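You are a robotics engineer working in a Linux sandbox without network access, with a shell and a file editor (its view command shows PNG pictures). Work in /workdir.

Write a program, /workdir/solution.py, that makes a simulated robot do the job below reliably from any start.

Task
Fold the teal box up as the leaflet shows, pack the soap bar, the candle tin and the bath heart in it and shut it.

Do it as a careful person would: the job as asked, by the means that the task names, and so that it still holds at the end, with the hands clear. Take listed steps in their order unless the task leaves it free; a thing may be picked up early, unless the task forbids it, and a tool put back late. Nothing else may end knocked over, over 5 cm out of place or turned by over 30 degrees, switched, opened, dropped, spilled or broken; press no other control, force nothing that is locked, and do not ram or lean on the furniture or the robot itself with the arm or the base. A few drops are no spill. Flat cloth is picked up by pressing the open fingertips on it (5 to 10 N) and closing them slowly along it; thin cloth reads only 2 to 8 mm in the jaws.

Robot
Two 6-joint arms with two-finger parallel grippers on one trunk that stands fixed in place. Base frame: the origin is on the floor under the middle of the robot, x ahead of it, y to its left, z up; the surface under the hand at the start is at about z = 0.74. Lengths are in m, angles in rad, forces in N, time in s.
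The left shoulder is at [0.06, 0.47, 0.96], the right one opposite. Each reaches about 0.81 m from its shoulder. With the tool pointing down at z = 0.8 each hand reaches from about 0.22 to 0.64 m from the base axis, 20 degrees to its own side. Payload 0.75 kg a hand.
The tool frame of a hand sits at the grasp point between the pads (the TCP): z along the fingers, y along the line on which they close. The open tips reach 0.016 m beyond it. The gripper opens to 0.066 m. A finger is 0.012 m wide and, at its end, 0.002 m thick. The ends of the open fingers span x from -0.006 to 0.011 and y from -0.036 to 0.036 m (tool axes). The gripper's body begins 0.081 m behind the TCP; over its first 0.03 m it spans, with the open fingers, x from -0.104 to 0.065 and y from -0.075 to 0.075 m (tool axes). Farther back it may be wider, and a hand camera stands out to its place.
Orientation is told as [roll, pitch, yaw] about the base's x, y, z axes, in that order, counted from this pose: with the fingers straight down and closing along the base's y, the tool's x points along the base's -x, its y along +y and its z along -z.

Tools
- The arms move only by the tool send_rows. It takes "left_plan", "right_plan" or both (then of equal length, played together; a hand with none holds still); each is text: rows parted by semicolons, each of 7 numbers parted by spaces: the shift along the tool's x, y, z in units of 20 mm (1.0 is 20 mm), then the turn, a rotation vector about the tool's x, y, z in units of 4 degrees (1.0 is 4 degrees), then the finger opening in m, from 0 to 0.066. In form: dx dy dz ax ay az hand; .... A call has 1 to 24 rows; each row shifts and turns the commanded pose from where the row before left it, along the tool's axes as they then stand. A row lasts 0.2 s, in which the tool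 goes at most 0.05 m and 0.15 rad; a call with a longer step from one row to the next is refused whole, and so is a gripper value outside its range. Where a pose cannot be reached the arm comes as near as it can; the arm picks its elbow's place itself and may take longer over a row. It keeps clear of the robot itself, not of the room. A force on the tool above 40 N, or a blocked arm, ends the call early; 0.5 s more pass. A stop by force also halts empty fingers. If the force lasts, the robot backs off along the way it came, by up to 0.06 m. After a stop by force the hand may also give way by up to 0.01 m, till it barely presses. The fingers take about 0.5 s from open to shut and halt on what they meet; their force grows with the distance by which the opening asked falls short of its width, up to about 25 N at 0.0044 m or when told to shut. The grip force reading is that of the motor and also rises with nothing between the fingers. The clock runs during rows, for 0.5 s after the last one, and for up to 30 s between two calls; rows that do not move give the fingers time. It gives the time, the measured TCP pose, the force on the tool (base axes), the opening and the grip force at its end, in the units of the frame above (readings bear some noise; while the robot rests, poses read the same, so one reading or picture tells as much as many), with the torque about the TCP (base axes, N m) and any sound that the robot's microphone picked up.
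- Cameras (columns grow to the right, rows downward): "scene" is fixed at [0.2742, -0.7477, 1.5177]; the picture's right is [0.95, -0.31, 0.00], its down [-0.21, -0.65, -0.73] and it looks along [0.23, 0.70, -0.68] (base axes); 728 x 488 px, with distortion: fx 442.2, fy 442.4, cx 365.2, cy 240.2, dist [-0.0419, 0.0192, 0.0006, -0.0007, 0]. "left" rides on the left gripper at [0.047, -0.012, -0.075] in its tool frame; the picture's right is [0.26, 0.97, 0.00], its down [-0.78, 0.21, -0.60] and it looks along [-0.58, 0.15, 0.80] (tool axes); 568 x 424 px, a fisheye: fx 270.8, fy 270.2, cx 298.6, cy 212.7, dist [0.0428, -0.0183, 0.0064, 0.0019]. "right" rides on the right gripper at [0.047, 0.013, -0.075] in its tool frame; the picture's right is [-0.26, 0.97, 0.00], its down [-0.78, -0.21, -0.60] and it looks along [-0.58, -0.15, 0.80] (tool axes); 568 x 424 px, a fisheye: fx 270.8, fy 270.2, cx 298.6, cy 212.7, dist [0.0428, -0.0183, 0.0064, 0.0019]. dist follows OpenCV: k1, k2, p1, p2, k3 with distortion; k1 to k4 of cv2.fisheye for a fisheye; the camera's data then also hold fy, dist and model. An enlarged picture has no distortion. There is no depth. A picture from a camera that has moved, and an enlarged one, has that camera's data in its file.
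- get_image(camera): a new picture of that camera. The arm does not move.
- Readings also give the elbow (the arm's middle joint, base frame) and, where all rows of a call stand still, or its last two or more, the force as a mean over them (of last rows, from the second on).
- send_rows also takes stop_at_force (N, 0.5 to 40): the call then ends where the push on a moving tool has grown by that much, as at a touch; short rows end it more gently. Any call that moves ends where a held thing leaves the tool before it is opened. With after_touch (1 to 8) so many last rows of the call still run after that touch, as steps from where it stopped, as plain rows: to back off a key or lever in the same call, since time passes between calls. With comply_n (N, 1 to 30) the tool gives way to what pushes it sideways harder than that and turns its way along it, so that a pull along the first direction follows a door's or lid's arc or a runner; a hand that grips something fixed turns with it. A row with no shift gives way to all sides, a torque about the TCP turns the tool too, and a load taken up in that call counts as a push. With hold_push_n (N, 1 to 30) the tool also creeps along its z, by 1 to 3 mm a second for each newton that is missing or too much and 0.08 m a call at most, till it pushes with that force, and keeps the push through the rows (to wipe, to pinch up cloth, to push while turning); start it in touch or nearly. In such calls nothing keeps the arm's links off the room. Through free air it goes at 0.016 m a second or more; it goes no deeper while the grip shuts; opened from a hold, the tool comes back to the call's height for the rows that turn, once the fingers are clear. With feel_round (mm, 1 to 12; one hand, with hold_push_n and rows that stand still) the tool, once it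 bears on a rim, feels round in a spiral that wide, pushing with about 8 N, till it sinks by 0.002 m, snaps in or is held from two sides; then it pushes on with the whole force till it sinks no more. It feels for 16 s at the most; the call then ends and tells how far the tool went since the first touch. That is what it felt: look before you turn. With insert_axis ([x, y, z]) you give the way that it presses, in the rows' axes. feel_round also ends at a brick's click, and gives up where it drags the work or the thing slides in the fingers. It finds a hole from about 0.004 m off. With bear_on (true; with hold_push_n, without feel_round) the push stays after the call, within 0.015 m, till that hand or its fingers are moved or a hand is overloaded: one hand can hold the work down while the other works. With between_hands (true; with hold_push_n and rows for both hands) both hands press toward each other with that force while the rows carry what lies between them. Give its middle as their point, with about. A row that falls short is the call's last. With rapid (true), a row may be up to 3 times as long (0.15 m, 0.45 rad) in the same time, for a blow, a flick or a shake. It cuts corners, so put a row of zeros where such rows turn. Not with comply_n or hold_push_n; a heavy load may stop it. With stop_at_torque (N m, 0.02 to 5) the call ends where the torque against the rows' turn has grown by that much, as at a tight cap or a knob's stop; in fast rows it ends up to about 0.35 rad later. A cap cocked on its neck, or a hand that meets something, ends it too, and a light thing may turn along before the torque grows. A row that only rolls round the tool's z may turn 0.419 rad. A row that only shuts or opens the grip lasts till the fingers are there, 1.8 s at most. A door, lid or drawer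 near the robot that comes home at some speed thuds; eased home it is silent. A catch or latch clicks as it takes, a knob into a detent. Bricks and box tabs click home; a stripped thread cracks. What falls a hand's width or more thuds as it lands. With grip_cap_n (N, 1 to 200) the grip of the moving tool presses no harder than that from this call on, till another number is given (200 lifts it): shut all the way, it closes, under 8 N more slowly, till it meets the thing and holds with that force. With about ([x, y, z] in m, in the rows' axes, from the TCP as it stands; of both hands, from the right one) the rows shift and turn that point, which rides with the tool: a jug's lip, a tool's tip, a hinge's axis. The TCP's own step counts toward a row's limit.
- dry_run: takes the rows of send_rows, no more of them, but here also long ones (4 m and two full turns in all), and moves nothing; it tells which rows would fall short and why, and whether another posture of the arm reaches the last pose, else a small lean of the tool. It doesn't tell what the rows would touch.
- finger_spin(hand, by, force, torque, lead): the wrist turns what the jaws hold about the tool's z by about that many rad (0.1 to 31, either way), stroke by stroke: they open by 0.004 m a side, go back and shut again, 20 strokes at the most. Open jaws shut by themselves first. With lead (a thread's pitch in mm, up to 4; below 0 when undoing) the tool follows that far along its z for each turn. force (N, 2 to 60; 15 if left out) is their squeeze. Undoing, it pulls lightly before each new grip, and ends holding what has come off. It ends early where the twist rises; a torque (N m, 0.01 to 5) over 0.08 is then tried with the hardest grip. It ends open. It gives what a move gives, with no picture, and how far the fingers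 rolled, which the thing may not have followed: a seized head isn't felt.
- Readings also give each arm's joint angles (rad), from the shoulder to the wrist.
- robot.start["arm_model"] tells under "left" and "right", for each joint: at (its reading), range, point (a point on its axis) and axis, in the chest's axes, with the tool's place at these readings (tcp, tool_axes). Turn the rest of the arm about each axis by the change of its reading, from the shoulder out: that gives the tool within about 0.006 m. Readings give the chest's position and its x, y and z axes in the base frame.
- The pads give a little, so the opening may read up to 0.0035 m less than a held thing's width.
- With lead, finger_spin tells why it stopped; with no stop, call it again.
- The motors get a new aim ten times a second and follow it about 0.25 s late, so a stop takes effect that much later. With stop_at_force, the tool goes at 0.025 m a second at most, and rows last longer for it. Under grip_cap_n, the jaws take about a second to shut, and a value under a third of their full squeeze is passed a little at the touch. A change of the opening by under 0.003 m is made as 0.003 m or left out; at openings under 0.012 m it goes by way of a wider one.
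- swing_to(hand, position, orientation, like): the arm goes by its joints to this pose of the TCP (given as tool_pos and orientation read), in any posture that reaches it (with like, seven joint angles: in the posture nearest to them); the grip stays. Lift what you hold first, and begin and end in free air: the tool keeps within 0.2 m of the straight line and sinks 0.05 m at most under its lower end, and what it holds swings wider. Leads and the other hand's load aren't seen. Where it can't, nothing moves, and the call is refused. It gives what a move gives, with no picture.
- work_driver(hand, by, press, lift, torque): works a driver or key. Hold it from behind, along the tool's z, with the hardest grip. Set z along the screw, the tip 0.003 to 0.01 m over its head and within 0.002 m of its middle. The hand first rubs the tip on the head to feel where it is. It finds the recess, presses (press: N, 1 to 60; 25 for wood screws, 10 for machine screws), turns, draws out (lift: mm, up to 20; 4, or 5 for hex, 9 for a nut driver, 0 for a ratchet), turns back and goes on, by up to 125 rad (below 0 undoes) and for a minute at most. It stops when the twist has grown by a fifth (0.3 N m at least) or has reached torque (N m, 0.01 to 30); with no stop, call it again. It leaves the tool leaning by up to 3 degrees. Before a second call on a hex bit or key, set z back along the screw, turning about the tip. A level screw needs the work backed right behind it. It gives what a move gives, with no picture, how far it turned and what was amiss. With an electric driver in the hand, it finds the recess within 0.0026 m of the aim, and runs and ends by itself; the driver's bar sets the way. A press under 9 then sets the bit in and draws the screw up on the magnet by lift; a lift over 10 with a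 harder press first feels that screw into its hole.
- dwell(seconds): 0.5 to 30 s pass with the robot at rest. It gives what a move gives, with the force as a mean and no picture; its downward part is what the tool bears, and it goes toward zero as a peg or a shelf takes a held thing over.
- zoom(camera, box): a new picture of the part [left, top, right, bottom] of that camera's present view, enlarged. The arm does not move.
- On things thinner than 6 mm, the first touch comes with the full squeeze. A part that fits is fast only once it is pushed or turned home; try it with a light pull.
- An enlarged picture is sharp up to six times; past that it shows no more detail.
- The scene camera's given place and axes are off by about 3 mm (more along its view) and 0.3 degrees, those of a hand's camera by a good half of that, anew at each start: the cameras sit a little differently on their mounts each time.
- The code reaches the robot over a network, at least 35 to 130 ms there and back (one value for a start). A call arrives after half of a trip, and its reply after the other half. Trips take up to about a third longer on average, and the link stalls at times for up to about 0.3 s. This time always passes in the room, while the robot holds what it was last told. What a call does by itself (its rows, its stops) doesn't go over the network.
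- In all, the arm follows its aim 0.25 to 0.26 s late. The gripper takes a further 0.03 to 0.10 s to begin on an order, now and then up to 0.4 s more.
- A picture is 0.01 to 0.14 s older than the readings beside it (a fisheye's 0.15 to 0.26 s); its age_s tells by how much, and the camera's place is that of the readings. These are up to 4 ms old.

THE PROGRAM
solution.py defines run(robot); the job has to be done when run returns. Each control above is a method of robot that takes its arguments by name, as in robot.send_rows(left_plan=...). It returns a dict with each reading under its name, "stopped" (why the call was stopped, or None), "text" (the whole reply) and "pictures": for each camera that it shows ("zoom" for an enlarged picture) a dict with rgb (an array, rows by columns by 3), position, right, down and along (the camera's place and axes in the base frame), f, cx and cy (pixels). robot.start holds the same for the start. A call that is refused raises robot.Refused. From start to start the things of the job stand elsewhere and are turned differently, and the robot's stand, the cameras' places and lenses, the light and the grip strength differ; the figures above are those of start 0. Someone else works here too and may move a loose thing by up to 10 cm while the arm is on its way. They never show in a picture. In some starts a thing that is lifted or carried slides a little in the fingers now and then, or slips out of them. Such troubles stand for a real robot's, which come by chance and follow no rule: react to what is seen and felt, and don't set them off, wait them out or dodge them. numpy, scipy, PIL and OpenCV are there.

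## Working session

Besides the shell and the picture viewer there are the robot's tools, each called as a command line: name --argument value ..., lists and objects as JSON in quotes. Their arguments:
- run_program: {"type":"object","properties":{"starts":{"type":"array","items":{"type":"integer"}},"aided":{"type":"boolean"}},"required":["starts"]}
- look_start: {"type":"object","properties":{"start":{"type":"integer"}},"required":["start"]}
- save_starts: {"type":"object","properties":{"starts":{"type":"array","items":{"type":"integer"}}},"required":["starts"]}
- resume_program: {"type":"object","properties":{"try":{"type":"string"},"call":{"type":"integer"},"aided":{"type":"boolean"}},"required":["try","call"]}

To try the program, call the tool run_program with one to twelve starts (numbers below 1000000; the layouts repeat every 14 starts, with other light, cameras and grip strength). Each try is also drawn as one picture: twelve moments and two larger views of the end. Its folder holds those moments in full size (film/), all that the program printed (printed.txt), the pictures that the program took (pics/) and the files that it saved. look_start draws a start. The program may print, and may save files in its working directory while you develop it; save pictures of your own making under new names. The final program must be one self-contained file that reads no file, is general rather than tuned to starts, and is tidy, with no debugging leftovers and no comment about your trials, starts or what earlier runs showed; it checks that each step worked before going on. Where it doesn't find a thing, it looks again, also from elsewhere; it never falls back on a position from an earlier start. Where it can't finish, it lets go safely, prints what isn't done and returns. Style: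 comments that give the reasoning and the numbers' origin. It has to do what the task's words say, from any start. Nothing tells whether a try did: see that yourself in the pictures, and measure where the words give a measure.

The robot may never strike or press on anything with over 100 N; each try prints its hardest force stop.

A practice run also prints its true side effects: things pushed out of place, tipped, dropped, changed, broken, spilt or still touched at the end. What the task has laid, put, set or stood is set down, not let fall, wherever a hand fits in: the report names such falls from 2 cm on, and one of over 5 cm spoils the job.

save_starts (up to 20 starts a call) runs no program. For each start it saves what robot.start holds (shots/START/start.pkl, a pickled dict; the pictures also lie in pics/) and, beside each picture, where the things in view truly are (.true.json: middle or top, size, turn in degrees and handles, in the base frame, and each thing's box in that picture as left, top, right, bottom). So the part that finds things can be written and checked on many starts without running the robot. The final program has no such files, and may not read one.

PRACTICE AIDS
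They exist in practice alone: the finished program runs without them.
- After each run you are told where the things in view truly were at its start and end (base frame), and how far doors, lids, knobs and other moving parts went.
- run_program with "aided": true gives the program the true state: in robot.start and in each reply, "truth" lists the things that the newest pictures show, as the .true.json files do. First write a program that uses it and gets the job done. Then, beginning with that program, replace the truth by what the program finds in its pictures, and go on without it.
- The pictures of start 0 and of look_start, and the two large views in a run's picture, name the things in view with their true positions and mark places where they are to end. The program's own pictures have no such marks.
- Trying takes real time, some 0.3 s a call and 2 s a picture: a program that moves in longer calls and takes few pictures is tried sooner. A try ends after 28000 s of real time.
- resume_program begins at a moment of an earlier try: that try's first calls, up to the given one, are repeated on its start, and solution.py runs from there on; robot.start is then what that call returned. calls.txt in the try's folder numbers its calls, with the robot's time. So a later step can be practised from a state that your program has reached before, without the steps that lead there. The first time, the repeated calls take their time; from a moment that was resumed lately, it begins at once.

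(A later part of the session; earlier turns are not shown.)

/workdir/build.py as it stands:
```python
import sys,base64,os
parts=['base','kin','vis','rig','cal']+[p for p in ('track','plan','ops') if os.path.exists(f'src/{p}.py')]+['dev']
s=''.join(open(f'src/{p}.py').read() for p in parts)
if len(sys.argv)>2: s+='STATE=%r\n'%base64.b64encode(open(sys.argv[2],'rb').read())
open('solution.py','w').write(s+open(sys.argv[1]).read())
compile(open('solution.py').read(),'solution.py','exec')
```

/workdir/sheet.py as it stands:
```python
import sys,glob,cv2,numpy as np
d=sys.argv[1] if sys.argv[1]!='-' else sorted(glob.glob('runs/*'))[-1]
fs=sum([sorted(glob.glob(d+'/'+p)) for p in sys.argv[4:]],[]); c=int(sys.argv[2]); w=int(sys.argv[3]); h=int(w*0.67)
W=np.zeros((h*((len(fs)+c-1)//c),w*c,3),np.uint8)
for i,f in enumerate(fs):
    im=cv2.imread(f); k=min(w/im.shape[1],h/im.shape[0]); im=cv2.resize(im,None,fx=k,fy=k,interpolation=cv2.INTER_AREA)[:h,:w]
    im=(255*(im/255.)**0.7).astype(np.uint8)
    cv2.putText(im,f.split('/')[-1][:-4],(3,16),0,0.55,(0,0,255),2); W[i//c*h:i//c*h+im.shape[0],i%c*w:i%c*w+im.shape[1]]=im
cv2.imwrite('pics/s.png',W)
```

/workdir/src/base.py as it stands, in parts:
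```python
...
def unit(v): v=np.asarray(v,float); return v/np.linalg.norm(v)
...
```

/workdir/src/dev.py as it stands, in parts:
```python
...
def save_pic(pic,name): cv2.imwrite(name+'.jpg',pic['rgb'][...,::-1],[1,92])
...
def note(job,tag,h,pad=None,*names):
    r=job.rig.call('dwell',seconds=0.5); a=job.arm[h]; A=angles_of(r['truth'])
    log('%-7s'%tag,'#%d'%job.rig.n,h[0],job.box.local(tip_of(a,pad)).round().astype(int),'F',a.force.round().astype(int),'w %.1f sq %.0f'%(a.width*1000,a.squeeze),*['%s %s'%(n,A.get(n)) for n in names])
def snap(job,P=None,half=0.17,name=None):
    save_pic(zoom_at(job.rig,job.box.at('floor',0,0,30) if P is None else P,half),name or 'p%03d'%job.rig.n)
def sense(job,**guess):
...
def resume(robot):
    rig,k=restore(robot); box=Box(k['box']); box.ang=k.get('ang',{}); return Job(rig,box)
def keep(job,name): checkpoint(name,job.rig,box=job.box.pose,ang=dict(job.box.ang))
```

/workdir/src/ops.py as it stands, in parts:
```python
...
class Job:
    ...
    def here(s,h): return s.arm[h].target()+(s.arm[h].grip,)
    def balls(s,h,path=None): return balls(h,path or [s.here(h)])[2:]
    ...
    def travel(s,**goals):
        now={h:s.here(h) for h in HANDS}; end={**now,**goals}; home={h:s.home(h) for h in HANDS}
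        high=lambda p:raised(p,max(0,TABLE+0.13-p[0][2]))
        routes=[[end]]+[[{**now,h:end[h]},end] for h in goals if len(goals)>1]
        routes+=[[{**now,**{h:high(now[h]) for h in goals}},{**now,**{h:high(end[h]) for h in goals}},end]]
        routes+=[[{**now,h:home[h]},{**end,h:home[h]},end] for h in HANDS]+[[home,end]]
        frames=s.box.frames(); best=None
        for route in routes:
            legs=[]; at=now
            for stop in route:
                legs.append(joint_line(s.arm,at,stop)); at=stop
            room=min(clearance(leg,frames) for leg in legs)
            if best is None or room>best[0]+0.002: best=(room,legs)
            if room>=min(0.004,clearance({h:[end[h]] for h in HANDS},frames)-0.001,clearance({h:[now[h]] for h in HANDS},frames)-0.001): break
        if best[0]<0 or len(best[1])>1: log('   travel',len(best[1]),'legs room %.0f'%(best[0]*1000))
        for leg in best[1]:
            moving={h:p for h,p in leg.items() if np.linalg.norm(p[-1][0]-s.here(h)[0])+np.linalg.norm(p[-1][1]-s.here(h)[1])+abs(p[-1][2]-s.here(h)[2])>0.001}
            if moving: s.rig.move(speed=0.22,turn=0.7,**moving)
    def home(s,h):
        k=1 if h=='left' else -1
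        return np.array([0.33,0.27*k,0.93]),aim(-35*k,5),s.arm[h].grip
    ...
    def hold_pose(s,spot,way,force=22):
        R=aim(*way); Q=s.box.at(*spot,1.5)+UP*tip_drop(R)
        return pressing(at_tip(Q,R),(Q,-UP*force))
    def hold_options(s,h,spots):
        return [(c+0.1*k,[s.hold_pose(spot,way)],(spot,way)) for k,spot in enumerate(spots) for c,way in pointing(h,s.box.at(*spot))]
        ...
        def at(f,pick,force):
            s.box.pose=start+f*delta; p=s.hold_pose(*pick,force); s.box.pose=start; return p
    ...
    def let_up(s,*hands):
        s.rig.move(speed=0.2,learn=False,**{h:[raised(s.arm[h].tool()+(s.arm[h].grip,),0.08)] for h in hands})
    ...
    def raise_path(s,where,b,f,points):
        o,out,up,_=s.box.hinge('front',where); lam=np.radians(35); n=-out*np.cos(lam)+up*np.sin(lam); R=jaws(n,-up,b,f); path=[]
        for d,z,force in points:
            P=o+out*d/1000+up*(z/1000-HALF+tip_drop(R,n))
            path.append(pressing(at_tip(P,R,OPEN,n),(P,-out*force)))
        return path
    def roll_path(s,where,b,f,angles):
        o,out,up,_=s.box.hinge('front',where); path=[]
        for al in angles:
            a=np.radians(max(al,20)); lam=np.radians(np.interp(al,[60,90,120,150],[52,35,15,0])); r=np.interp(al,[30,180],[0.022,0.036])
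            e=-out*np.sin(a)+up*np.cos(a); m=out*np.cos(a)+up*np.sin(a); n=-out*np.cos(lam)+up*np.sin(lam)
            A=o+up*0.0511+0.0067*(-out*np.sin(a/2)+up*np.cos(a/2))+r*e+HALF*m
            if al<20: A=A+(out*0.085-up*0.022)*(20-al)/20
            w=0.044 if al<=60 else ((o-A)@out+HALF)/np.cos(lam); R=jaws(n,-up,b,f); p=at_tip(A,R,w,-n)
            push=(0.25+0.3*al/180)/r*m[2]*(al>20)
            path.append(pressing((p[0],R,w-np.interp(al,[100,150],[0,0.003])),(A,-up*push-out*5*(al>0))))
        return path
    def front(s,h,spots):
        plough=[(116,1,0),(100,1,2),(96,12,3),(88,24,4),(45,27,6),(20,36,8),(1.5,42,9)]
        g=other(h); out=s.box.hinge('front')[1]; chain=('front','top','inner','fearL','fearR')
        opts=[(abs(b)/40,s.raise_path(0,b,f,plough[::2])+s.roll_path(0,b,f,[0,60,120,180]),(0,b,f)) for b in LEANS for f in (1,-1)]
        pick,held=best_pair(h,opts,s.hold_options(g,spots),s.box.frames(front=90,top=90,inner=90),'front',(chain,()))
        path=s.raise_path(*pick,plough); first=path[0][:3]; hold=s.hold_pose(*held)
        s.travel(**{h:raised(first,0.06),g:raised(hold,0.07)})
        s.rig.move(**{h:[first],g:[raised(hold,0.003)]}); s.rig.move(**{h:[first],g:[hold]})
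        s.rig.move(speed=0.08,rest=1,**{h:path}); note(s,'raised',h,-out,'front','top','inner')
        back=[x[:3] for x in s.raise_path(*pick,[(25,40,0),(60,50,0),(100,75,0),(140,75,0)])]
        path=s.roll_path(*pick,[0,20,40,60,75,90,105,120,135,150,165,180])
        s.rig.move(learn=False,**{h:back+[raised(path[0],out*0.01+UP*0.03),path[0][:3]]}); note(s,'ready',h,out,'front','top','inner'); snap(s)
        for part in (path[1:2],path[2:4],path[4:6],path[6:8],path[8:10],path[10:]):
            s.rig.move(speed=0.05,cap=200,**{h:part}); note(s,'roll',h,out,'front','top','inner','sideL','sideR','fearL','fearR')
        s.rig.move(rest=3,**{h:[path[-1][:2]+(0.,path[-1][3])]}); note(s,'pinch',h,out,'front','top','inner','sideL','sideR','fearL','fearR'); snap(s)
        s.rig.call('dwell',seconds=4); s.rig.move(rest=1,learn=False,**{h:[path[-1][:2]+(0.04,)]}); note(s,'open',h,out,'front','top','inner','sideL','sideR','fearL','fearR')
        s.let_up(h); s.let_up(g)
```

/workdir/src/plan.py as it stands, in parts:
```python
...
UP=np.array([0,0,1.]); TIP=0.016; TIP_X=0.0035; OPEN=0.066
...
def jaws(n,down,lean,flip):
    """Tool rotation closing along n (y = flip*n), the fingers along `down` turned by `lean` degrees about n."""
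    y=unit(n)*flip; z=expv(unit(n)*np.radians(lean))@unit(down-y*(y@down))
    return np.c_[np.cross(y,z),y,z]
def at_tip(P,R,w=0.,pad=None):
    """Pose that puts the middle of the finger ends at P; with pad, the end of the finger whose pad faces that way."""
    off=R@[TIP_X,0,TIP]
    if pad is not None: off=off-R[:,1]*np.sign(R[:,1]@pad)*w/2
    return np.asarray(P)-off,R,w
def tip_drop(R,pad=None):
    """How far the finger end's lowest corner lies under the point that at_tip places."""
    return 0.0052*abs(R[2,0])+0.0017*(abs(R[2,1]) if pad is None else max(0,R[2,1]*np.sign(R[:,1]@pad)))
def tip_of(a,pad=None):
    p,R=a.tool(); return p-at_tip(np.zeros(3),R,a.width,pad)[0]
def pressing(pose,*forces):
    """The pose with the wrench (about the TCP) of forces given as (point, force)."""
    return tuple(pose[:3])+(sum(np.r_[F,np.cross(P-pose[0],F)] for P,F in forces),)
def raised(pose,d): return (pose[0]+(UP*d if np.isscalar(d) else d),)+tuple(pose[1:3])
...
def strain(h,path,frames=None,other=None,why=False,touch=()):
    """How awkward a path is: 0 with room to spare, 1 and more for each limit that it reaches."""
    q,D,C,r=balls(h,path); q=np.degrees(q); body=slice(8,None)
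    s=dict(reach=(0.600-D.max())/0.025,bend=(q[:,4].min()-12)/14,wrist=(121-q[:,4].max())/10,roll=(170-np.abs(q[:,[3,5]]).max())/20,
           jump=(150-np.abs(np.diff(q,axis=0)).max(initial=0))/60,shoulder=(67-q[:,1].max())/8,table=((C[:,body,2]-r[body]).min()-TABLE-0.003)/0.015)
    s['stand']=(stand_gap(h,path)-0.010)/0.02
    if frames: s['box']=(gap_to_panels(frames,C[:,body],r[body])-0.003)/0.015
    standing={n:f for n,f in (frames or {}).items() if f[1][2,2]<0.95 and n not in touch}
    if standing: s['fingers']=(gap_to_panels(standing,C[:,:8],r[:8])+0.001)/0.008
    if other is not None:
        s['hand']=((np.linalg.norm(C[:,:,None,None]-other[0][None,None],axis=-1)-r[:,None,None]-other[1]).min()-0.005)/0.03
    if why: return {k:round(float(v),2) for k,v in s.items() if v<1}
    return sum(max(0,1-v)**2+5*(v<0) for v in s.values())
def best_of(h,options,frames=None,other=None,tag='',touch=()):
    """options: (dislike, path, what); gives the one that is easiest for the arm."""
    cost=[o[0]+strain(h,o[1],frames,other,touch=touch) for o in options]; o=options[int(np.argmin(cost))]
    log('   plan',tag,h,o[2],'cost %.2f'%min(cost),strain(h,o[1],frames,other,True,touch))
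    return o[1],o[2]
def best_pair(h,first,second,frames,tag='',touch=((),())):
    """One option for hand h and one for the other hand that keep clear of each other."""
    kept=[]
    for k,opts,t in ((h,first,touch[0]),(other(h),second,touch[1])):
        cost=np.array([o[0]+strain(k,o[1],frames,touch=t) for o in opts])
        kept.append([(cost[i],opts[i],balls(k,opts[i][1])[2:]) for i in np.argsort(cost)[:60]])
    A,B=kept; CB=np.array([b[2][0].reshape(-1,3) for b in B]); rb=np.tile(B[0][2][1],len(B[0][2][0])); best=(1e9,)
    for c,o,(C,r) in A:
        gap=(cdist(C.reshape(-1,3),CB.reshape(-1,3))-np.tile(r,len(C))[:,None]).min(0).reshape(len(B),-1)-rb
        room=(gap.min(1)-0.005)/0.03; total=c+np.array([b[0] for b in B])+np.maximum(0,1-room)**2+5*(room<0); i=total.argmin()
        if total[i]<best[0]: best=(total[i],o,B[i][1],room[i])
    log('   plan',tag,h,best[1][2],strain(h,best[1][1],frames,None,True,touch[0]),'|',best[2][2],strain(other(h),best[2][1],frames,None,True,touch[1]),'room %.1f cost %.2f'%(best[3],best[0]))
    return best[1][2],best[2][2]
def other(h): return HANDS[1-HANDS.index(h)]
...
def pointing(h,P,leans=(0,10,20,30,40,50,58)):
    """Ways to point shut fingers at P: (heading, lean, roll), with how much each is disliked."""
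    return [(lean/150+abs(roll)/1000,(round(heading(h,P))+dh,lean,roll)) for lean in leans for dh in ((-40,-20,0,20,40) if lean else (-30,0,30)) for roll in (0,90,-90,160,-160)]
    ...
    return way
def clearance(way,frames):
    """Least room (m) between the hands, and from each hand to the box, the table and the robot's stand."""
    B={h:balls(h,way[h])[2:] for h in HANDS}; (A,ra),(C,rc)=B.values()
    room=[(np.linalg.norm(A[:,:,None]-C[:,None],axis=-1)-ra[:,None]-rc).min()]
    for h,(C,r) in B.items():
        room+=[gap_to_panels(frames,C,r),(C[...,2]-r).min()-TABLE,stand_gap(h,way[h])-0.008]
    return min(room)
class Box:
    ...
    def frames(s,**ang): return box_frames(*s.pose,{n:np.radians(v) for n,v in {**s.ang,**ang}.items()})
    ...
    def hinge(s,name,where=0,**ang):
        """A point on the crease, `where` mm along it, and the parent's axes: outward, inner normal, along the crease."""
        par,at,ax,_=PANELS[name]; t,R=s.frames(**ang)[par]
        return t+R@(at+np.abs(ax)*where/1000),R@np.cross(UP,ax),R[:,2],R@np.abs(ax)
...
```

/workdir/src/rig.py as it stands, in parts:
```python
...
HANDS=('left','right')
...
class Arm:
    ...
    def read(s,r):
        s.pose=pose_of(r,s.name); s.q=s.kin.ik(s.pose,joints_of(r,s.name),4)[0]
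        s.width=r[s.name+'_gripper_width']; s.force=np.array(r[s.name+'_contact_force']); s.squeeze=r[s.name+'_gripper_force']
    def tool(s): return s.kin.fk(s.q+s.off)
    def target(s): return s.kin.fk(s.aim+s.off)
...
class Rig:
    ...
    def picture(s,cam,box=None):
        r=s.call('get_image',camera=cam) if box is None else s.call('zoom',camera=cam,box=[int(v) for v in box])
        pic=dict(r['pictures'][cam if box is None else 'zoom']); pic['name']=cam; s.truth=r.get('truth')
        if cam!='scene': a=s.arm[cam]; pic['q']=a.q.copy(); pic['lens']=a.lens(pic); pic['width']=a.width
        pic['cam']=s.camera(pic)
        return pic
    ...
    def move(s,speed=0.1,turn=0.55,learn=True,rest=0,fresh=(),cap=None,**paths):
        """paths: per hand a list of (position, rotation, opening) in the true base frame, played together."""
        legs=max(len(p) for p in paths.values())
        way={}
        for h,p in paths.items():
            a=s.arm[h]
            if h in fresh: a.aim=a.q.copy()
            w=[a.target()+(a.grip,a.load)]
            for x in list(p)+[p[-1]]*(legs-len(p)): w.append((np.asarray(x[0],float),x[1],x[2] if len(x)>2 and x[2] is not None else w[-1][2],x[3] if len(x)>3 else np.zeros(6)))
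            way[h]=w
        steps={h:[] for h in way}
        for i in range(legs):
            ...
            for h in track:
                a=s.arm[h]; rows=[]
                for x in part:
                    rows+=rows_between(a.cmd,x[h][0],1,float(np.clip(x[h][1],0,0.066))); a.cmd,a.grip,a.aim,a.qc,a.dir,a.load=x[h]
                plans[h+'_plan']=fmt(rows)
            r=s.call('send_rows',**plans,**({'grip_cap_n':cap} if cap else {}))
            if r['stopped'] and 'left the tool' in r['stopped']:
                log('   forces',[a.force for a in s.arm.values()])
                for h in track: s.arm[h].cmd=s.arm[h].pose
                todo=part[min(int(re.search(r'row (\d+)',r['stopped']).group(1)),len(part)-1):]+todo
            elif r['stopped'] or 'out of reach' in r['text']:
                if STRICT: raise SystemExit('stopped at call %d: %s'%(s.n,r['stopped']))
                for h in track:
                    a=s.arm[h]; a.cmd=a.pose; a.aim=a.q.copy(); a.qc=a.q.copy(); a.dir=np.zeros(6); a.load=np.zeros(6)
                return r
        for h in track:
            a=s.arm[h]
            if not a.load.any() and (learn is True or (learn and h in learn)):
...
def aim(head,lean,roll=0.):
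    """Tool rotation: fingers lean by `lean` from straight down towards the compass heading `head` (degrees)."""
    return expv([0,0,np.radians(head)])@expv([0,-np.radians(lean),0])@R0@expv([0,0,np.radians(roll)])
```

```bash
cd /workdir && python3 - <<'E'
s=open('src/rig.py').read()
s=s.replace("        legs=max(len(p) for p in paths.values())\n","        for h,a in s.arm.items():\n            if h not in paths and a.load.any(): paths[h]=[a.target()+(a.grip,a.load)]\n        legs=max(len(p) for p in paths.values())\n")
s=s.replace("for h in track: s.arm[h].cmd=s.arm[h].pose\n","for a in s.arm.values(): a.cmd=a.pose\n")
open('src/rig.py','w').write(s)
s=open('src/ops.py').read()
a=s.index("        for part in (path[1:2],")
s=s[:a]+'''        s.rig.move(speed=0.05,cap=200,**{h:path[1:]}); note(s,'roll',h,out,'front','top','inner'); note(s,'holder',g)
        return pick,path[-1]
'''
open('src/ops.py','w').write(s)
E
cat > exp/f5.py <<'E'
def run(robot):
    s=resume(robot); B=s.box; sense(s); h,g='left','right'; out=B.hinge('front')[1]
    pick,p=s.front(h,[('floor',0,40),('floor',0,60),('floor',0,20)]); B.ang.update(front=90,top=90,inner=90); keep(s,'e')
    for F in (5,12,20,27):
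        s.rig.move(rest=2,**{h:[pressing((p[0],p[1],0.),(p[0],-UP*F))]}); note(s,'down %d'%F,h,out,'front','top','inner')
    s.rig.move(rest=2,**{h:[pressing((p[0],p[1],0.),(p[0],-UP*5))]}); note(s,'eased',h,out,'front','top','inner')
    s.let_up(g)
    def press(u,way,F):
        R=aim(*way); Q=B.at('floor',u,-86,55)+UP*tip_drop(R); return pressing(at_tip(Q,R),(Q,-UP*F))
    opts=[(c,[press(u,way,0)],(u,way)) for u in (-70,-50,50,70) for c,way in pointing(g,B.at('floor',u,-86))]
    _,(u,way)=best_of(g,opts,B.frames(),s.balls(h),'press',('front','top','inner','fearL','fearR','sideL','sideR'))
    s.travel(**{g:raised(press(u,way,0),0.03)}); s.rig.move(**{g:[raised(press(u,way,0),0.004)]}); s.rig.move(**{g:[raised(press(u,way,0),0.004)]})
    for F in (5,12,20,27):
        s.rig.move(rest=2,**{g:[press(u,way,F)]}); note(s,'press %d'%F,g,None,'front','top','inner')
    snap(s,B.at('floor',0,-86,40),0.1); save_pic(s.rig.picture(g),'pr'); save_pic(s.rig.picture(h),'pl')
    s.rig.move(rest=3,**{h:[(p[0],p[1],0.03)]}); note(s,'open',h,out,'front','top','inner')
E
python3 build.py exp/f5.py runs/030_start4/cp_d.pkl && python3 fake.py v | grep -E "plan|travel|fake|SHORT|FAST" | cut -c1-200
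```

```text
fake ok: 49 s, least wrist bend {'left': 33, 'right': 38}
   plan front left (0, 0, -1) {} | (('floor', 0, 40), (15, 20, 90)) {'roll': 0.92} room 0.8 cost 0.26
   plan press right (70, (27, 40, 0)) cost 0.54 {'hand': 0.48}
   travel 1 legs room -9
```

resume_program --try "030_start4" --call 266 --aided true

```text
start 4: the program crashed; ended at 521 s after 26 calls; force stops 0; side effects: flat box front is still touched; flat box inner is still touched; picture: runs/032_start4/film.png
truly, at the start (base frame, m): teal box middle [0.368, -0.004, 0.741], turned 178.0 degrees; soap bar middle [0.3, 0.245, 0.752], turned 112.0 degrees; teal box inside top [0.368, -0.006, 0.743], turned 178.0 degrees; candle tin middle [0.528, -0.404, 0.753], turned 135.0 degrees; bath heart middle [0.546, 0.358, 0.751], turned 119.0 degrees; teal box back wall middle [0.364, -0.121, 0.741], turned to -0.0 degrees (shut 90.0, open 0.0); teal box right back ear middle [0.252, -0.117, 0.741], turned to 0.0 degrees (shut 90.0, open 0.0); teal box right side middle [0.256, 0.0, 0.741], turned to 0.0 degrees (shut 90.0, open 0.0); teal box left back ear middle [0.476, -0.124, 0.741], turned to 0.0 degrees (shut 90.0, open 0.0); teal box lid middle [0.361, -0.233, 0.741], turned to 0.0 degrees (shut 90.0, open 0.0); teal box left side middle [0.48, -0.008, 0.741], turned to 0.0 degrees (shut 90.0, open 0.0); teal box right lid wing middle [0.259, -0.233, 0.741], turned to 0.0 degrees (shut 90.0, open 0.0); teal box inner wall middle [0.374, 0.171, 0.741], turned to 0.0 degrees (shut 90.0, open 0.0); teal box wall top middle [0.373, 0.142, 0.741], turned to -0.0 degrees (shut 90.0, open 0.0); teal box right front ear middle [0.26, 0.117, 0.741], turned to -0.0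 degrees (shut 90.0, open 0.0); teal box front wall middle [0.372, 0.113, 0.741], turned to -0.0 degrees (shut 90.0, open 0.0)
truly, at the end (base frame, m): teal box middle [0.378, 0.012, 0.741], turned 177.0 degrees; soap bar middle [0.297, 0.26, 0.752], turned 105.0 degrees; teal box inside top [0.378, 0.01, 0.743], turned 177.0 degrees; candle tin middle [0.528, -0.404, 0.753], turned 135.0 degrees; bath heart middle [0.546, 0.358, 0.751], turned 119.0 degrees; teal box inner wall middle [0.382, 0.097, 0.771], turned to 119.8 degrees (shut 90.0, open 0.0); teal box front wall middle [0.382, 0.103, 0.767], turned to 90.5 degrees (shut 90.0, open 0.0); teal box wall top middle [0.382, 0.1, 0.794], turned to 59.7 degrees (shut 90.0, open 0.0); teal box right front ear middle [0.326, 0.103, 0.766], turned to 90.0 degrees (shut 90.0, open 0.0); teal box left front ear middle [0.44, 0.097, 0.768], turned to 90.0 degrees (shut 90.0, open 0.0); teal box right side middle [0.292, 0.016, 0.767], turned to 91.7 degrees (shut 90.0, open 0.0); teal box right back ear middle [0.316, -0.071, 0.766], turned to 94.6 degrees (shut 90.0, open 0.0); teal box left side middle [0.465, 0.007, 0.767], turned to 88.9 degrees (shut 90.0, open 0.0); teal box left back ear middle [0.432, -0.078, 0.768], turned to 93.0 degrees (shut 90.0, open 0.0); teal box back wall middle [0.372, -0.105, 0.742], turned to 0.0 degrees (shut 90.0, open 0.0); teal box lid middle [0.367, -0.217, 0.742], turned to -0.0 degrees (shut 90.0, open 0.0)
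truly, parts that move: teal box back wall turns from 90 (shut) to 0 (open) degrees: -0 at the start, -0 to -0 on the way, 0 at the end; teal box right back ear turns from 90 (shut) to 0 (open) degrees: 0 at the start, 0 to 94.6 on the way, 94.6 at the end; teal box right side turns from 90 (shut) to 0 (open) degrees: 0 at the start, 0 to 91.8 on the way, 91.7 at the end; teal box left back ear turns from 90 (shut) to 0 (open) degrees: 0 at the start, 0 to 93 on the way, 93 at the end; teal box lid turns from 90 (shut) to 0 (open) degrees: 0 at the start, 0 to 0 on the way, -0 at the end; teal box left side turns from 90 (shut) to 0 (open) degrees: 0 at the start, 0 to 88.9 on the way, 88.9 at the end; teal box right lid wing turns from 90 (shut) to 0 (open) degrees: 0 at the start, 0 to 0.2 on the way, 0.2 at the end; teal box inner wall turns from 90 (shut) to 0 (open) degrees: 0 at the start, 0 to 128.5 on the way, 119.8 at the end
stopped at call 292: None
```

```bash
cd /workdir && ./L 200 | grep -v plan | tail -n +4
```

```text
roll    #279 l [  4 -81  22] F [-6 10  6] w 11.3 sq 19 front 90.6 top 47.3 inner 125.5
holder  #280 r [ 0 41  3] F [-5 -7 27] w 0.0 sq 23
checkpoint e call 280
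down 5  #282 l [  3 -85  22] F [-6  3  7] w 7.8 sq 33 front 90.6 top 57.5 inner 121.8
down 12 #284 l [  3 -85  22] F [-6  3 16] w 7.8 sq 34 front 90.5 top 58.3 inner 121.0
down 20 #286 l [  3 -84  22] F [-5  2 22] w 8.1 sq 34 front 90.5 top 58.9 inner 120.5
down 27 #288 l [  3 -84  22] F [-5  3 30] w 8.1 sq 33 front 90.5 top 59.5 inner 120.0
eased   #290 l [  3 -85  22] F [-6  4 13] w 8.1 sq 33 front 90.5 top 59.6 inner 119.8
   travel 1 legs room -9
  [292] right hand out of reach, approached as far as the arm can: row 6 (row 6: the arm would meet the other arm; short by 0.003 m and 0.035 rad)
```

```bash
cd /workdir && python3 - <<'E'
s=open('src/plan.py').read()
s=s.replace("def clearance(way,frames):","def clearance(way,frames,moving=HANDS):")
s=s.replace("    for h,(C,r) in B.items():\n        room+=","    room[0]-=0.012\n    for h in moving:\n        C,r=B[h]; room+=")
open('src/plan.py','w').write(s)
s=open('src/ops.py').read()
s=s.replace("room=min(clearance(leg,frames) for leg in legs)","room=min(clearance(leg,frames,free) for leg in legs)")
s=s.replace("clearance({h:[end[h]] for h in HANDS},frames)-0.001,clearance({h:[now[h]] for h in HANDS},frames)-0.001","clearance({h:[end[h]] for h in HANDS},frames,free)-0.001,clearance({h:[now[h]] for h in HANDS},frames,free)-0.001")
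s=s.replace("routes+=[[{**now,h:home[h]},{**end,h:home[h]},end] for h in HANDS]+[[home,end]]","free=[h for h in HANDS if not s.arm[h].load.any()]\n        routes+=[[{**now,h:home[h]},{**end,h:home[h]},end] for h in free]+[[{**now,**{h:home[h] for h in free}},end]]")
open('src/ops.py','w').write(s)
E
cat > exp/f8.py <<'E'
def run(robot):
    s=resume(robot); B=s.box; h,g='left','right'; out=B.hinge('front')[1]; p=s.here(h)
    s.rig.move(rest=3,cap=10,**{h:[pressing((p[0],p[1],0.),(p[0],-UP*3))]}); note(s,'eased',h,out,'front','top','inner')
    s.let_up(g)
    def press(u,way,F):
        R=aim(*way); Q=B.at('floor',u,-86,55)+UP*tip_drop(R); return pressing(at_tip(Q,R),(Q,-UP*F))
    ways=[(hd,ln,rl) for hd in range(-10,131,20) for ln in (30,40,50,58) for rl in (0,45,-45,90,-90,160,-160)]
    opts=[(w[1]/200,[press(u,w,0)],(u,w)) for u in (-75,75) for w in ways]
    C,r=s.balls(h)
    _,(u,way)=best_of(g,opts,B.frames(),(C,r+0.012),'press',('front','top','inner','fearL','fearR','sideL','sideR'))
    s.travel(**{g:raised(press(u,way,0),0.02)}); s.rig.move(**{g:[raised(press(u,way,0),0.006)]}); s.rig.move(**{g:[raised(press(u,way,0),0.006)]})
    for F in (5,12,19,25):
        s.rig.move(rest=2,**{g:[press(u,way,F)]}); note(s,'press %d'%F,g,None,'front','top','inner')
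    snap(s,B.at('floor',0,-86,40),0.1); save_pic(s.rig.picture(g),'pr'); save_pic(s.rig.picture(h),'pl')
    s.rig.move(rest=3,**{h:[(p[0],p[1],0.03)]}); note(s,'open',h,out,'front','top','inner')
E
python3 build.py exp/f8.py runs/032_start4/cp_e.pkl && python3 fake.py v | grep -E "plan|travel|fake|SHORT|FAST" | cut -c1-200
```

```text
fake ok: 18 s, least wrist bend {'left': 54, 'right': 36}
   plan press right (75, (30, 50, 0)) cost 0.81 {'stand': 0.51, 'hand': 0.43}
```

resume_program --try "032_start4" --call 280 --aided true

```text
start 4: the program ran to its end; ended at 528 s after 19 calls; force stops 0; side effects: flat box inner is still touched; flat box right side is still touched; picture: runs/033_start4/film.png
truly, at the start (base frame, m): teal box middle [0.368, -0.004, 0.741], turned 178.0 degrees; soap bar middle [0.3, 0.245, 0.752], turned 112.0 degrees; teal box inside top [0.368, -0.006, 0.743], turned 178.0 degrees; candle tin middle [0.528, -0.404, 0.753], turned 135.0 degrees; bath heart middle [0.546, 0.358, 0.751], turned 119.0 degrees; teal box back wall middle [0.364, -0.121, 0.741], turned to -0.0 degrees (shut 90.0, open 0.0); teal box right back ear middle [0.252, -0.117, 0.741], turned to 0.0 degrees (shut 90.0, open 0.0); teal box right side middle [0.256, 0.0, 0.741], turned to 0.0 degrees (shut 90.0, open 0.0); teal box left back ear middle [0.476, -0.124, 0.741], turned to 0.0 degrees (shut 90.0, open 0.0); teal box lid middle [0.361, -0.233, 0.741], turned to 0.0 degrees (shut 90.0, open 0.0); teal box left side middle [0.48, -0.008, 0.741], turned to 0.0 degrees (shut 90.0, open 0.0); teal box right lid wing middle [0.259, -0.233, 0.741], turned to 0.0 degrees (shut 90.0, open 0.0); teal box inner wall middle [0.374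, 0.171, 0.741], turned to 0.0 degrees (shut 90.0, open 0.0); teal box wall top middle [0.373, 0.142, 0.741], turned to -0.0 degrees (shut 90.0, open 0.0); teal box right front ear middle [0.26, 0.117, 0.741], turned to -0.0 degrees (shut 90.0, open 0.0); teal box front wall middle [0.372, 0.113, 0.741], turned to -0.0 degrees (shut 90.0, open 0.0)
truly, at the end (base frame, m): teal box middle [0.384, 0.018, 0.741], turned 177.0 degrees; soap bar middle [0.297, 0.26, 0.752], turned 105.0 degrees; teal box inside top [0.384, 0.016, 0.743], turned 177.0 degrees; candle tin middle [0.528, -0.404, 0.753], turned 135.0 degrees; bath heart middle [0.546, 0.358, 0.751], turned 119.0 degrees; teal box inner wall middle [0.388, 0.094, 0.775], turned to 107.2 degrees (shut 90.0, open 0.0); teal box front wall middle [0.388, 0.11, 0.767], turned to 88.0 degrees (shut 90.0, open 0.0); teal box wall top middle [0.388, 0.108, 0.795], turned to 47.1 degrees (shut 90.0, open 0.0); teal box right side middle [0.298, 0.022, 0.767], turned to 91.7 degrees (shut 90.0, open 0.0); teal box right front ear middle [0.332, 0.109, 0.766], turned to 89.9 degrees (shut 90.0, open 0.0); teal box left front ear middle [0.446, 0.103, 0.768], turned to 89.4 degrees (shut 90.0, open 0.0); teal box left side middle [0.471, 0.013, 0.767], turned to 88.8 degrees (shut 90.0, open 0.0); teal box right back ear middle [0.322, -0.065, 0.766], turned to 94.5 degrees (shut 90.0, open 0.0); teal box left back ear middle [0.438, -0.072, 0.768], turned to 92.9 degrees (shut 90.0, open 0.0); teal box back wall middle [0.378, -0.1, 0.741], turned to -0.0 degrees (shut 90.0, open 0.0); teal box right lid wing middle [0.27, -0.21, 0.742], turned to 0.2 degrees (shut 90.0, open 0.0)
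truly, parts that move: teal box back wall turns from 90 (shut) to 0 (open) degrees: -0 at the start, -0 to -0 on the way, -0 at the end; teal box right back ear turns from 90 (shut) to 0 (open) degrees: 0 at the start, 0 to 94.6 on the way, 94.5 at the end; teal box right side turns from 90 (shut) to 0 (open) degrees: 0 at the start, 0 to 91.8 on the way, 91.7 at the end; teal box left back ear turns from 90 (shut) to 0 (open) degrees: 0 at the start, 0 to 93 on the way, 92.9 at the end; teal box lid turns from 90 (shut) to 0 (open) degrees: 0 at the start, 0 to 0 on the way, 0 at the end; teal box left side turns from 90 (shut) to 0 (open) degrees: 0 at the start, 0 to 88.8 on the way, 88.8 at the end; teal box right lid wing turns from 90 (shut) to 0 (open) degrees: 0 at the start, 0 to 0.2 on the way, 0.2 at the end; teal box inner wall turns from 90 (shut) to 0 (open) degrees: 0 at the start, 0 to 128.5 on the way, 107.2 at the end
```

```bash
cd /workdir && ./L 200 | grep -v plan; python3 sheet.py - 3 420 'p*.jpg'
```

```text
eased   #282 l [  3 -82  23] F [-4  2  4] w 10.3 sq 10 front 90.5 top 52.8 inner 122.7
   travel 1 legs room -2
press 5 #288 r [ 77 -82  54] F [0 1 5] w 0.0 sq 24 front 90.5 top 57.8 inner 120.8
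press 12 #290 r [ 83 -73  33] F [0 0 2] w 0.0 sq 24 front 90.5 top 58.6 inner 120.3
press 19 #292 r [ 83 -66  16] F [-1  0  1] w 0.0 sq 24 front 90.5 top 58.7 inner 120.3
press 25 #294 r [ 84 -60   5] F [-1  2  1] w 0.0 sq 24 front 90.5 top 58.9 inner 120.2
open    #299 l [ -2 -74  22] F [-1  0  2] w 29.7 sq 0 front 88.0 top 47.1 inner 107.2
```

```bash
cd /workdir && python3 - <<'E'
s=open('src/ops.py').read()
a=s.index("    def front(s,h,spots):")
s=s[:a]+'''    def across(s,ridge,way,force=0):
        R=aim(*way); ahead=unit(R[:,2]*[1,1,0])
        return pressing(at_tip(ridge+ahead*0.011,R),(ridge,-UP*force))
    def front(s,h):
        plough=[(119,1,0),(101,1,2),(97,12,3),(89,24,4),(45,27,6),(20,36,8),(1.5,42,9)]
        g=other(h); out=s.box.hinge('front')[1]; chain=('front','top','inner','fearL','fearR'); done=s.box.frames(front=90,top=90,inner=90)
        near=1 if s.box.frames()['floor'][1][0,0]<0 else -1; head=np.degrees(np.arctan2(out[1],out[0]))
        whole=lambda *pick:s.raise_path(*pick,plough[::2])+s.roll_path(*pick,[0,60,120,180])
        opts=[(abs(b)/60+strain(h,whole(45*near,b,f),done,touch=chain),s.roll_path(45*near,b,f,[180]),(45*near,b,f)) for b in range(-30,31,5) for f in (1,-1)]
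        tops=[(abs(dh)/100+(58-lean)/50,[s.across(s.box.at('floor',-u*near,-86,55),(head+dh,lean,0))],(-u*near,(head+dh,lean,0))) for u in (45,65) for dh in (-30,-15,0,15,30) for lean in (50,58)]
        pick,(u,way)=best_pair(h,opts,tops,done,'front',(chain,chain+('sideL','sideR')))
        _,held=best_of(g,s.hold_options(g,[('floor',45*near,v) for v in (40,55,20)]),done,s.balls(h,whole(*pick)),'hold')
        path=s.raise_path(*pick,plough); first=path[0][:3]; hold=s.hold_pose(*held)
        s.travel(**{h:raised(first,0.06),g:raised(hold,0.07)})
        s.rig.move(**{h:[first],g:[raised(hold,0.003)]}); s.rig.move(**{h:[first],g:[hold]})
        s.rig.move(speed=0.08,rest=1,**{h:path}); note(s,'raised',h,-out,'front','top','inner')
        back=[x[:3] for x in s.raise_path(*pick,[(25,40,0),(60,50,0),(100,75,0),(140,75,0)])]
        path=s.roll_path(*pick,[0,20,40,60,75,90,105,120,135,150,165,180])
        s.rig.move(learn=False,**{h:back+[raised(path[0],out*0.01+UP*0.03),path[0][:3]]}); note(s,'ready',h,out,'front','top','inner')
        s.rig.move(speed=0.05,cap=200,**{h:path[1:]}); note(s,'roll',h,out,'front','top','inner')
        p=path[-1]; s.rig.move(rest=3,cap=14,**{h:[pressing((p[0],p[1],0.),(p[0],-UP*4))]}); note(s,'pinch',h,out,'front','top','inner')
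        s.box.ang.update(front=90,top=90,inner=90); s.let_up(g)
        o=s.box.hinge('front',pick[0])[0]; ridge=s.box.at('floor',u,-88,55)+out*((tip_of(s.arm[h])-o)@out+0.0033)
        s.travel(**{g:raised(s.across(ridge,way),0.03)}); s.rig.move(**{g:[raised(s.across(ridge,way),0.008)]}); keep(s,'e')
        for F in (5,12,19,25):
            s.rig.move(rest=2,**{g:[s.across(ridge,way,F)]}); note(s,'press %d'%F,g,None,'front','top','inner')
        snap(s,s.box.at('floor',0,-86,40),0.1); save_pic(s.rig.picture(g),'pr'); save_pic(s.rig.picture(h),'pl')
        s.rig.move(rest=3,**{h:[(p[0],p[1],0.03)]}); note(s,'open',h,out,'front','top','inner')
'''
open('src/ops.py','w').write(s)
E
cat > exp/f5.py <<'E'
def run(robot):
    s=resume(robot); sense(s); s.front('left')
E
python3 build.py exp/f5.py runs/030_start4/cp_d.pkl && python3 fake.py v | grep -E "plan|travel|fake|SHORT|FAST" | cut -c1-200
```

```text
fake ok: 47 s, least wrist bend {'left': 21, 'right': 34}
   plan front left (45, 5, -1) {} | (-65, (np.float64(87.64114469666757), 58, 0)) {'box': 0.58} room 0.4 cost 0.70
   plan hold right (('floor', 45, 55), (28, 0, 90)) cost 0.39 {'fingers': 0.97, 'hand': 0.55}
   travel 3 legs room -14
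```

```bash
cd /workdir && python3 - <<'E'
s=open('src/ops.py').read()
s=s.replace("s.travel(**{g:raised(s.across(ridge,way),0.03)}); s.rig.move(**{g:[raised(s.across(ridge,way),0.008)]})","s.travel(**{g:raised(s.across(ridge,way),UP*0.025-out*0.05)}); s.rig.move(**{g:[raised(s.across(ridge,way),UP*0.012-out*0.02)]}); s.rig.move(**{g:[raised(s.across(ridge,way),0.008)]})")
s=s.replace("(abs(b)/60+strain(h,whole","(abs(b)/100+strain(h,whole")
open('src/ops.py','w').write(s)
s=open('src/plan.py').read()
s=s.replace("room=(gap.min(1)-0.005)/0.03;","room=(gap.min(1)-0.012)/0.025;").replace("-other[1]).min()-0.005)/0.03","-other[1]).min()-0.012)/0.025")
open('src/plan.py','w').write(s)
E
python3 build.py exp/f5.py runs/030_start4/cp_d.pkl && python3 fake.py v | grep -E "plan|travel|fake|SHORT|FAST" | cut -c1-200
```

```text
fake ok: 49 s, least wrist bend {'left': 21, 'right': 34}
   plan front left (45, 5, -1) {} | (-65, (np.float64(87.64114469666757), 58, 0)) {'box': 0.58} room 0.2 cost 0.95
   plan hold right (('floor', 45, 55), (28, 0, 90)) cost 0.57 {'fingers': 0.97, 'hand': 0.38}
   travel 3 legs room 19
```

```bash
cd /workdir && python3 - <<'E'
s=open('src/ops.py').read()
s=s.replace("R=jaws(n,-up,b,f); p=at_tip(A,R,w,-n)\n            push=(0.25+0.3*al/180)/r*m[2]*(al>20)","R=jaws(n,-up,b*np.clip((al-75)/75,0,1),f); p=at_tip(A,R,w,-n)\n            push=(0.1+0.15*al/180)/r*m[2]*(al>20)")
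s=s.replace("n=-out*np.cos(lam)+up*np.sin(lam); R=jaws(n,-up,b,f); path=[]","n=-out*np.cos(lam)+up*np.sin(lam); R=jaws(n,-up,0,f); path=[]")
open('src/ops.py','w').write(s)
E
python3 build.py exp/f5.py runs/030_start4/cp_d.pkl && python3 fake.py v | grep -E "plan|travel|fake|SHORT|FAST" | cut -c1-200
```

```text
fake ok: 49 s, least wrist bend {'left': 19, 'right': 34}
   plan front left (45, 20, -1) {} | (-65, (np.float64(87.64114469666757), 58, 0)) {'box': 0.58} room 0.9 cost 0.48
   plan hold right (('floor', 45, 40), (99, 10, -160)) cost 0.35 {'roll': 0.97, 'hand': 0.65}
```

resume_program --try "030_start4" --call 266 --aided true

```text
start 4: the program ran to its end; ended at 534 s after 33 calls; force stops 0; side effects: flat box front is still touched; flat box roll is still touched; flat box inner is still touched; picture: runs/034_start4/film.png
truly, at the start (base frame, m): teal box middle [0.368, -0.004, 0.741], turned 178.0 degrees; soap bar middle [0.3, 0.245, 0.752], turned 112.0 degrees; teal box inside top [0.368, -0.006, 0.743], turned 178.0 degrees; candle tin middle [0.528, -0.404, 0.753], turned 135.0 degrees; bath heart middle [0.546, 0.358, 0.751], turned 119.0 degrees; teal box back wall middle [0.364, -0.121, 0.741], turned to -0.0 degrees (shut 90.0, open 0.0); teal box right back ear middle [0.252, -0.117, 0.741], turned to 0.0 degrees (shut 90.0, open 0.0); teal box right side middle [0.256, 0.0, 0.741], turned to 0.0 degrees (shut 90.0, open 0.0); teal box left back ear middle [0.476, -0.124, 0.741], turned to 0.0 degrees (shut 90.0, open 0.0); teal box lid middle [0.361, -0.233, 0.741], turned to 0.0 degrees (shut 90.0, open 0.0); teal box left side middle [0.48, -0.008, 0.741], turned to 0.0 degrees (shut 90.0, open 0.0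); teal box right lid wing middle [0.259, -0.233, 0.741], turned to 0.0 degrees (shut 90.0, open 0.0); teal box inner wall middle [0.374, 0.171, 0.741], turned to 0.0 degrees (shut 90.0, open 0.0); teal box wall top middle [0.373, 0.142, 0.741], turned to -0.0 degrees (shut 90.0, open 0.0); teal box right front ear middle [0.26, 0.117, 0.741], turned to -0.0 degrees (shut 90.0, open 0.0); teal box front wall middle [0.372, 0.113, 0.741], turned to -0.0 degrees (shut 90.0, open 0.0)
truly, at the end (base frame, m): teal box middle [0.377, 0.011, 0.741], turned 177.0 degrees; soap bar middle [0.296, 0.259, 0.752], turned 102.0 degrees; teal box inside top [0.377, 0.009, 0.743], turned 177.0 degrees; candle tin middle [0.528, -0.404, 0.753], turned 135.0 degrees; bath heart middle [0.546, 0.358, 0.751], turned 119.0 degrees; teal box right front ear middle [0.324, 0.1, 0.766], turned to 92.0 degrees (shut 90.0, open 0.0); teal box front wall middle [0.381, 0.102, 0.767], turned to 90.5 degrees (shut 90.0, open 0.0); teal box inner wall middle [0.38, 0.087, 0.769], turned to 73.7 degrees (shut 90.0, open 0.0); teal box wall top middle [0.381, 0.098, 0.793], turned to 87.3 degrees (shut 90.0, open 0.0); teal box right side middle [0.291, 0.014, 0.767], turned to 91.5 degrees (shut 90.0, open 0.0); teal box left side middle [0.464, 0.007, 0.767], turned to 89.1 degrees (shut 90.0, open 0.0); teal box right back ear middle [0.316, -0.073, 0.766], turned to 94.6 degrees (shut 90.0, open 0.0); teal box left back ear middle [0.431, -0.079, 0.767], turned to 93.0 degrees (shut 90.0, open 0.0); teal box back wall middle [0.371, -0.107, 0.742], turned to -0.0 degrees (shut 90.0, open 0.0); leaflet middle [0.695, -0.024, 0.873], turned -83.0 degrees; teal box left lid wing middle [0.447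, -0.225, 0.761], turned to 94.0 degrees (shut 90.0, open 0.0)
truly, parts that move: teal box back wall turns from 90 (shut) to 0 (open) degrees: -0 at the start, -0 to -0 on the way, -0 at the end; teal box right back ear turns from 90 (shut) to 0 (open) degrees: 0 at the start, 0 to 94.6 on the way, 94.6 at the end; teal box right side turns from 90 (shut) to 0 (open) degrees: 0 at the start, 0 to 91.8 on the way, 91.5 at the end; teal box left back ear turns from 90 (shut) to 0 (open) degrees: 0 at the start, 0 to 93 on the way, 93 at the end; teal box lid turns from 90 (shut) to 0 (open) degrees: 0 at the start, 0 to 0 on the way, -0 at the end; teal box left side turns from 90 (shut) to 0 (open) degrees: 0 at the start, 0 to 89.1 on the way, 89.1 at the end; teal box right lid wing turns from 90 (shut) to 0 (open) degrees: 0 at the start, 0 to 0.2 on the way, 0.2 at the end; teal box inner wall turns from 90 (shut) to 0 (open) degrees: 0 at the start, 0 to 78.7 on the way, 73.7 at the end
```

```bash
cd /workdir && ./L 200 | grep -v plan; python3 sheet.py - 3 420 'p*.jpg'
```

```text
sense [372.5  10.1] 177.6
raised  #273 l [ 46 -91  45] F [-1 10  0] w 65.9 sq 1 front 90.7 top 1.2 inner 18.4
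ready   #275 l [  45 -167   60] F [-2  2  1] w 44.0 sq 0 front 46.1 top 1.2 inner 18.4
roll    #278 l [ 44 -75  31] F [-8 12 23] w 16.2 sq 32 front 90.6 top 85.9 inner 75.8
pinch   #280 l [ 44 -74  30] F [-7  6 22] w 17.0 sq 14 front 90.5 top 85.8 inner 76.0
checkpoint e call 286
press 5 #288 r [-65 -97  57] F [-4 -2  8] w 0.0 sq 26 front 90.1 top 85.2 inner 77.4
press 12 #290 r [-65 -97  57] F [-1  0 14] w 0.0 sq 26 front 90.1 top 85.0 inner 77.7
press 19 #292 r [-65 -97  57] F [ 1  2 19] w 0.0 sq 26 front 90.0 top 85.0 inner 77.8
press 25 #294 r [-65 -97  57] F [-2  0 26] w 0.0 sq 26 front 90.3 top 84.3 inner 78.6
open    #299 l [ 44 -70  19] F [ 0 -1  3] w 30.8 sq 1 front 90.5 top 87.3 inner 73.7
```

```bash
cd /workdir && cat > exp/f8.py <<'E'
def run(robot):
    s=resume(robot); B=s.box; h,g='left','right'; out=B.hinge('front')[1]; p=s.here(h); q=s.here(g); N=('front','top','inner')
    z=s.arm[h].tool()[0][2]; p=(np.r_[p[0][:2],z],p[1],0.)
    for dz in (0,0.004):
        s.rig.move(rest=4,cap=200,learn=False,**{h:[raised(p,dz)]}); note(s,'eased',h,out,*N)
    for F in (8,16,24):
        s.rig.move(rest=2,**{h:[pressing(p,(p[0],-UP*F))]}); note(s,'down %d'%F,h,out,*N)
    s.rig.move(rest=2,cap=12,**{h:[pressing(p,(p[0],-UP*4))]})
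    q=raised(q,-0.008)
    for F in (12,25):
        s.rig.move(rest=2,**{g:[pressing(q,(at_tip(q[0],-q[1])[0],-UP*F))]}); note(s,'press %d'%F,g,None,*N)
    s.rig.move(rest=3,**{h:[(p[0],p[1],0.03)]}); note(s,'open',h,out,*N)
    s.rig.move(rest=2,**{g:[raised(q,0.015)]}); note(s,'free',h,out,*N)
    save_pic(s.rig.picture(g),'pr'); save_pic(s.rig.picture(h),'pl')
E
python3 build.py exp/f8.py runs/034_start4/cp_e.pkl && python3 fake.py
```

```text
fake ok: 19 s, least wrist bend {'left': 37, 'right': 34}
```

resume_program --try "034_start4" --call 286 --aided true

```text
start 4: the program ran to its end; ended at 547 s after 21 calls; force stops 0; side effects: flat box inner is still touched; picture: runs/035_start4/film.png
truly, at the start (base frame, m): teal box middle [0.368, -0.004, 0.741], turned 178.0 degrees; soap bar middle [0.3, 0.245, 0.752], turned 112.0 degrees; teal box inside top [0.368, -0.006, 0.743], turned 178.0 degrees; candle tin middle [0.528, -0.404, 0.753], turned 135.0 degrees; bath heart middle [0.546, 0.358, 0.751], turned 119.0 degrees; teal box back wall middle [0.364, -0.121, 0.741], turned to -0.0 degrees (shut 90.0, open 0.0); teal box right back ear middle [0.252, -0.117, 0.741], turned to 0.0 degrees (shut 90.0, open 0.0); teal box right side middle [0.256, 0.0, 0.741], turned to 0.0 degrees (shut 90.0, open 0.0); teal box left back ear middle [0.476, -0.124, 0.741], turned to 0.0 degrees (shut 90.0, open 0.0); teal box lid middle [0.361, -0.233, 0.741], turned to 0.0 degrees (shut 90.0, open 0.0); teal box left side middle [0.48, -0.008, 0.741], turned to 0.0 degrees (shut 90.0, open 0.0); teal box right lid wing middle [0.259, -0.233, 0.741], turned to 0.0 degrees (shut 90.0, open 0.0); teal box inner wall middle [0.374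, 0.171, 0.741], turned to 0.0 degrees (shut 90.0, open 0.0); teal box wall top middle [0.373, 0.142, 0.741], turned to -0.0 degrees (shut 90.0, open 0.0); teal box right front ear middle [0.26, 0.117, 0.741], turned to -0.0 degrees (shut 90.0, open 0.0); teal box front wall middle [0.372, 0.113, 0.741], turned to -0.0 degrees (shut 90.0, open 0.0)
truly, at the end (base frame, m): teal box middle [0.379, 0.023, 0.742], turned 177.0 degrees; soap bar middle [0.296, 0.259, 0.752], turned 102.0 degrees; teal box inside top [0.379, 0.021, 0.743], turned 177.0 degrees; candle tin middle [0.528, -0.404, 0.753], turned 135.0 degrees; bath heart middle [0.546, 0.358, 0.751], turned 119.0 degrees; teal box right front ear middle [0.326, 0.113, 0.766], turned to 89.9 degrees (shut 90.0, open 0.0); teal box inner wall middle [0.382, 0.097, 0.774], turned to 83.4 degrees (shut 90.0, open 0.0); teal box wall top middle [0.383, 0.113, 0.794], turned to 68.4 degrees (shut 90.0, open 0.0); teal box front wall middle [0.383, 0.115, 0.767], turned to 87.3 degrees (shut 90.0, open 0.0); teal box left side middle [0.466, 0.019, 0.767], turned to 89.0 degrees (shut 90.0, open 0.0); teal box right side middle [0.293, 0.026, 0.767], turned to 91.5 degrees (shut 90.0, open 0.0); teal box left back ear middle [0.434, -0.067, 0.767], turned to 92.9 degrees (shut 90.0, open 0.0); teal box right back ear middle [0.318, -0.061, 0.766], turned to 94.5 degrees (shut 90.0, open 0.0); teal box back wall middle [0.374, -0.095, 0.741], turned to -0.0 degrees (shut 90.0, open 0.0); leaflet middle [0.695, -0.024, 0.873], turned -83.0 degrees; teal box left lid wing middle [0.449, -0.213, 0.761], turned to 94.0 degrees (shut 90.0, open 0.0)
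truly, parts that move: teal box back wall turns from 90 (shut) to 0 (open) degrees: -0 at the start, -0.8 to 1.6 on the way, -0 at the end; teal box right back ear turns from 90 (shut) to 0 (open) degrees: 0 at the start, 0 to 94.6 on the way, 94.5 at the end; teal box right side turns from 90 (shut) to 0 (open) degrees: 0 at the start, 0 to 91.8 on the way, 91.5 at the end; teal box left back ear turns from 90 (shut) to 0 (open) degrees: 0 at the start, 0 to 93 on the way, 92.9 at the end; teal box lid turns from 90 (shut) to 0 (open) degrees: 0 at the start, 0 to 0 on the way, -0 at the end; teal box left side turns from 90 (shut) to 0 (open) degrees: 0 at the start, 0 to 89 on the way, 89 at the end; teal box right lid wing turns from 90 (shut) to 0 (open) degrees: 0 at the start, 0 to 0.2 on the way, 0.2 at the end; teal box inner wall turns from 90 (shut) to 0 (open) degrees: 0 at the start, 0 to 105.4 on the way, 83.4 at the end
```

```bash
cd /workdir && ./L 200 | grep -v plan; python3 sheet.py - 2 568 'p*.jpg'
```

```text
eased   #288 l [ 42 -78  34] F [ 0 -1  0] w 13.5 sq 34 front 88.9 top 78.8 inner 89.5
eased   #290 l [ 43 -81  35] F [ 0 -4 -2] w 12.4 sq 30 front 89.0 top 75.3 inner 95.1
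down 8  #292 l [ 43 -84  30] F [-2  0 14] w 11.6 sq 27 front 90.5 top 70.4 inner 102.1
down 16 #294 l [ 43 -84  30] F [-4  3 20] w 11.1 sq 25 front 90.5 top 69.6 inner 103.9
down 24 #296 l [ 43 -85  30] F [-3  2 28] w 10.8 sq 24 front 90.5 top 69.2 inner 105.0
press 12 #299 r [-67 -94  59] F [-4 -6 16] w 0.0 sq 26 front 89.5 top 70.1 inner 105.3
press 25 #301 r [-68 -95  58] F [ 0 -3 28] w 0.0 sq 26 front 89.6 top 70.2 inner 105.4
open    #303 l [ 40 -78  27] F [ 0 -1  0] w 29.7 sq 0 front 89.6 top 70.2 inner 105.4
free    #305 l [ 40 -78  27] F [0 0 1] w 29.7 sq 0 front 87.3 top 68.4 inner 83.4
```

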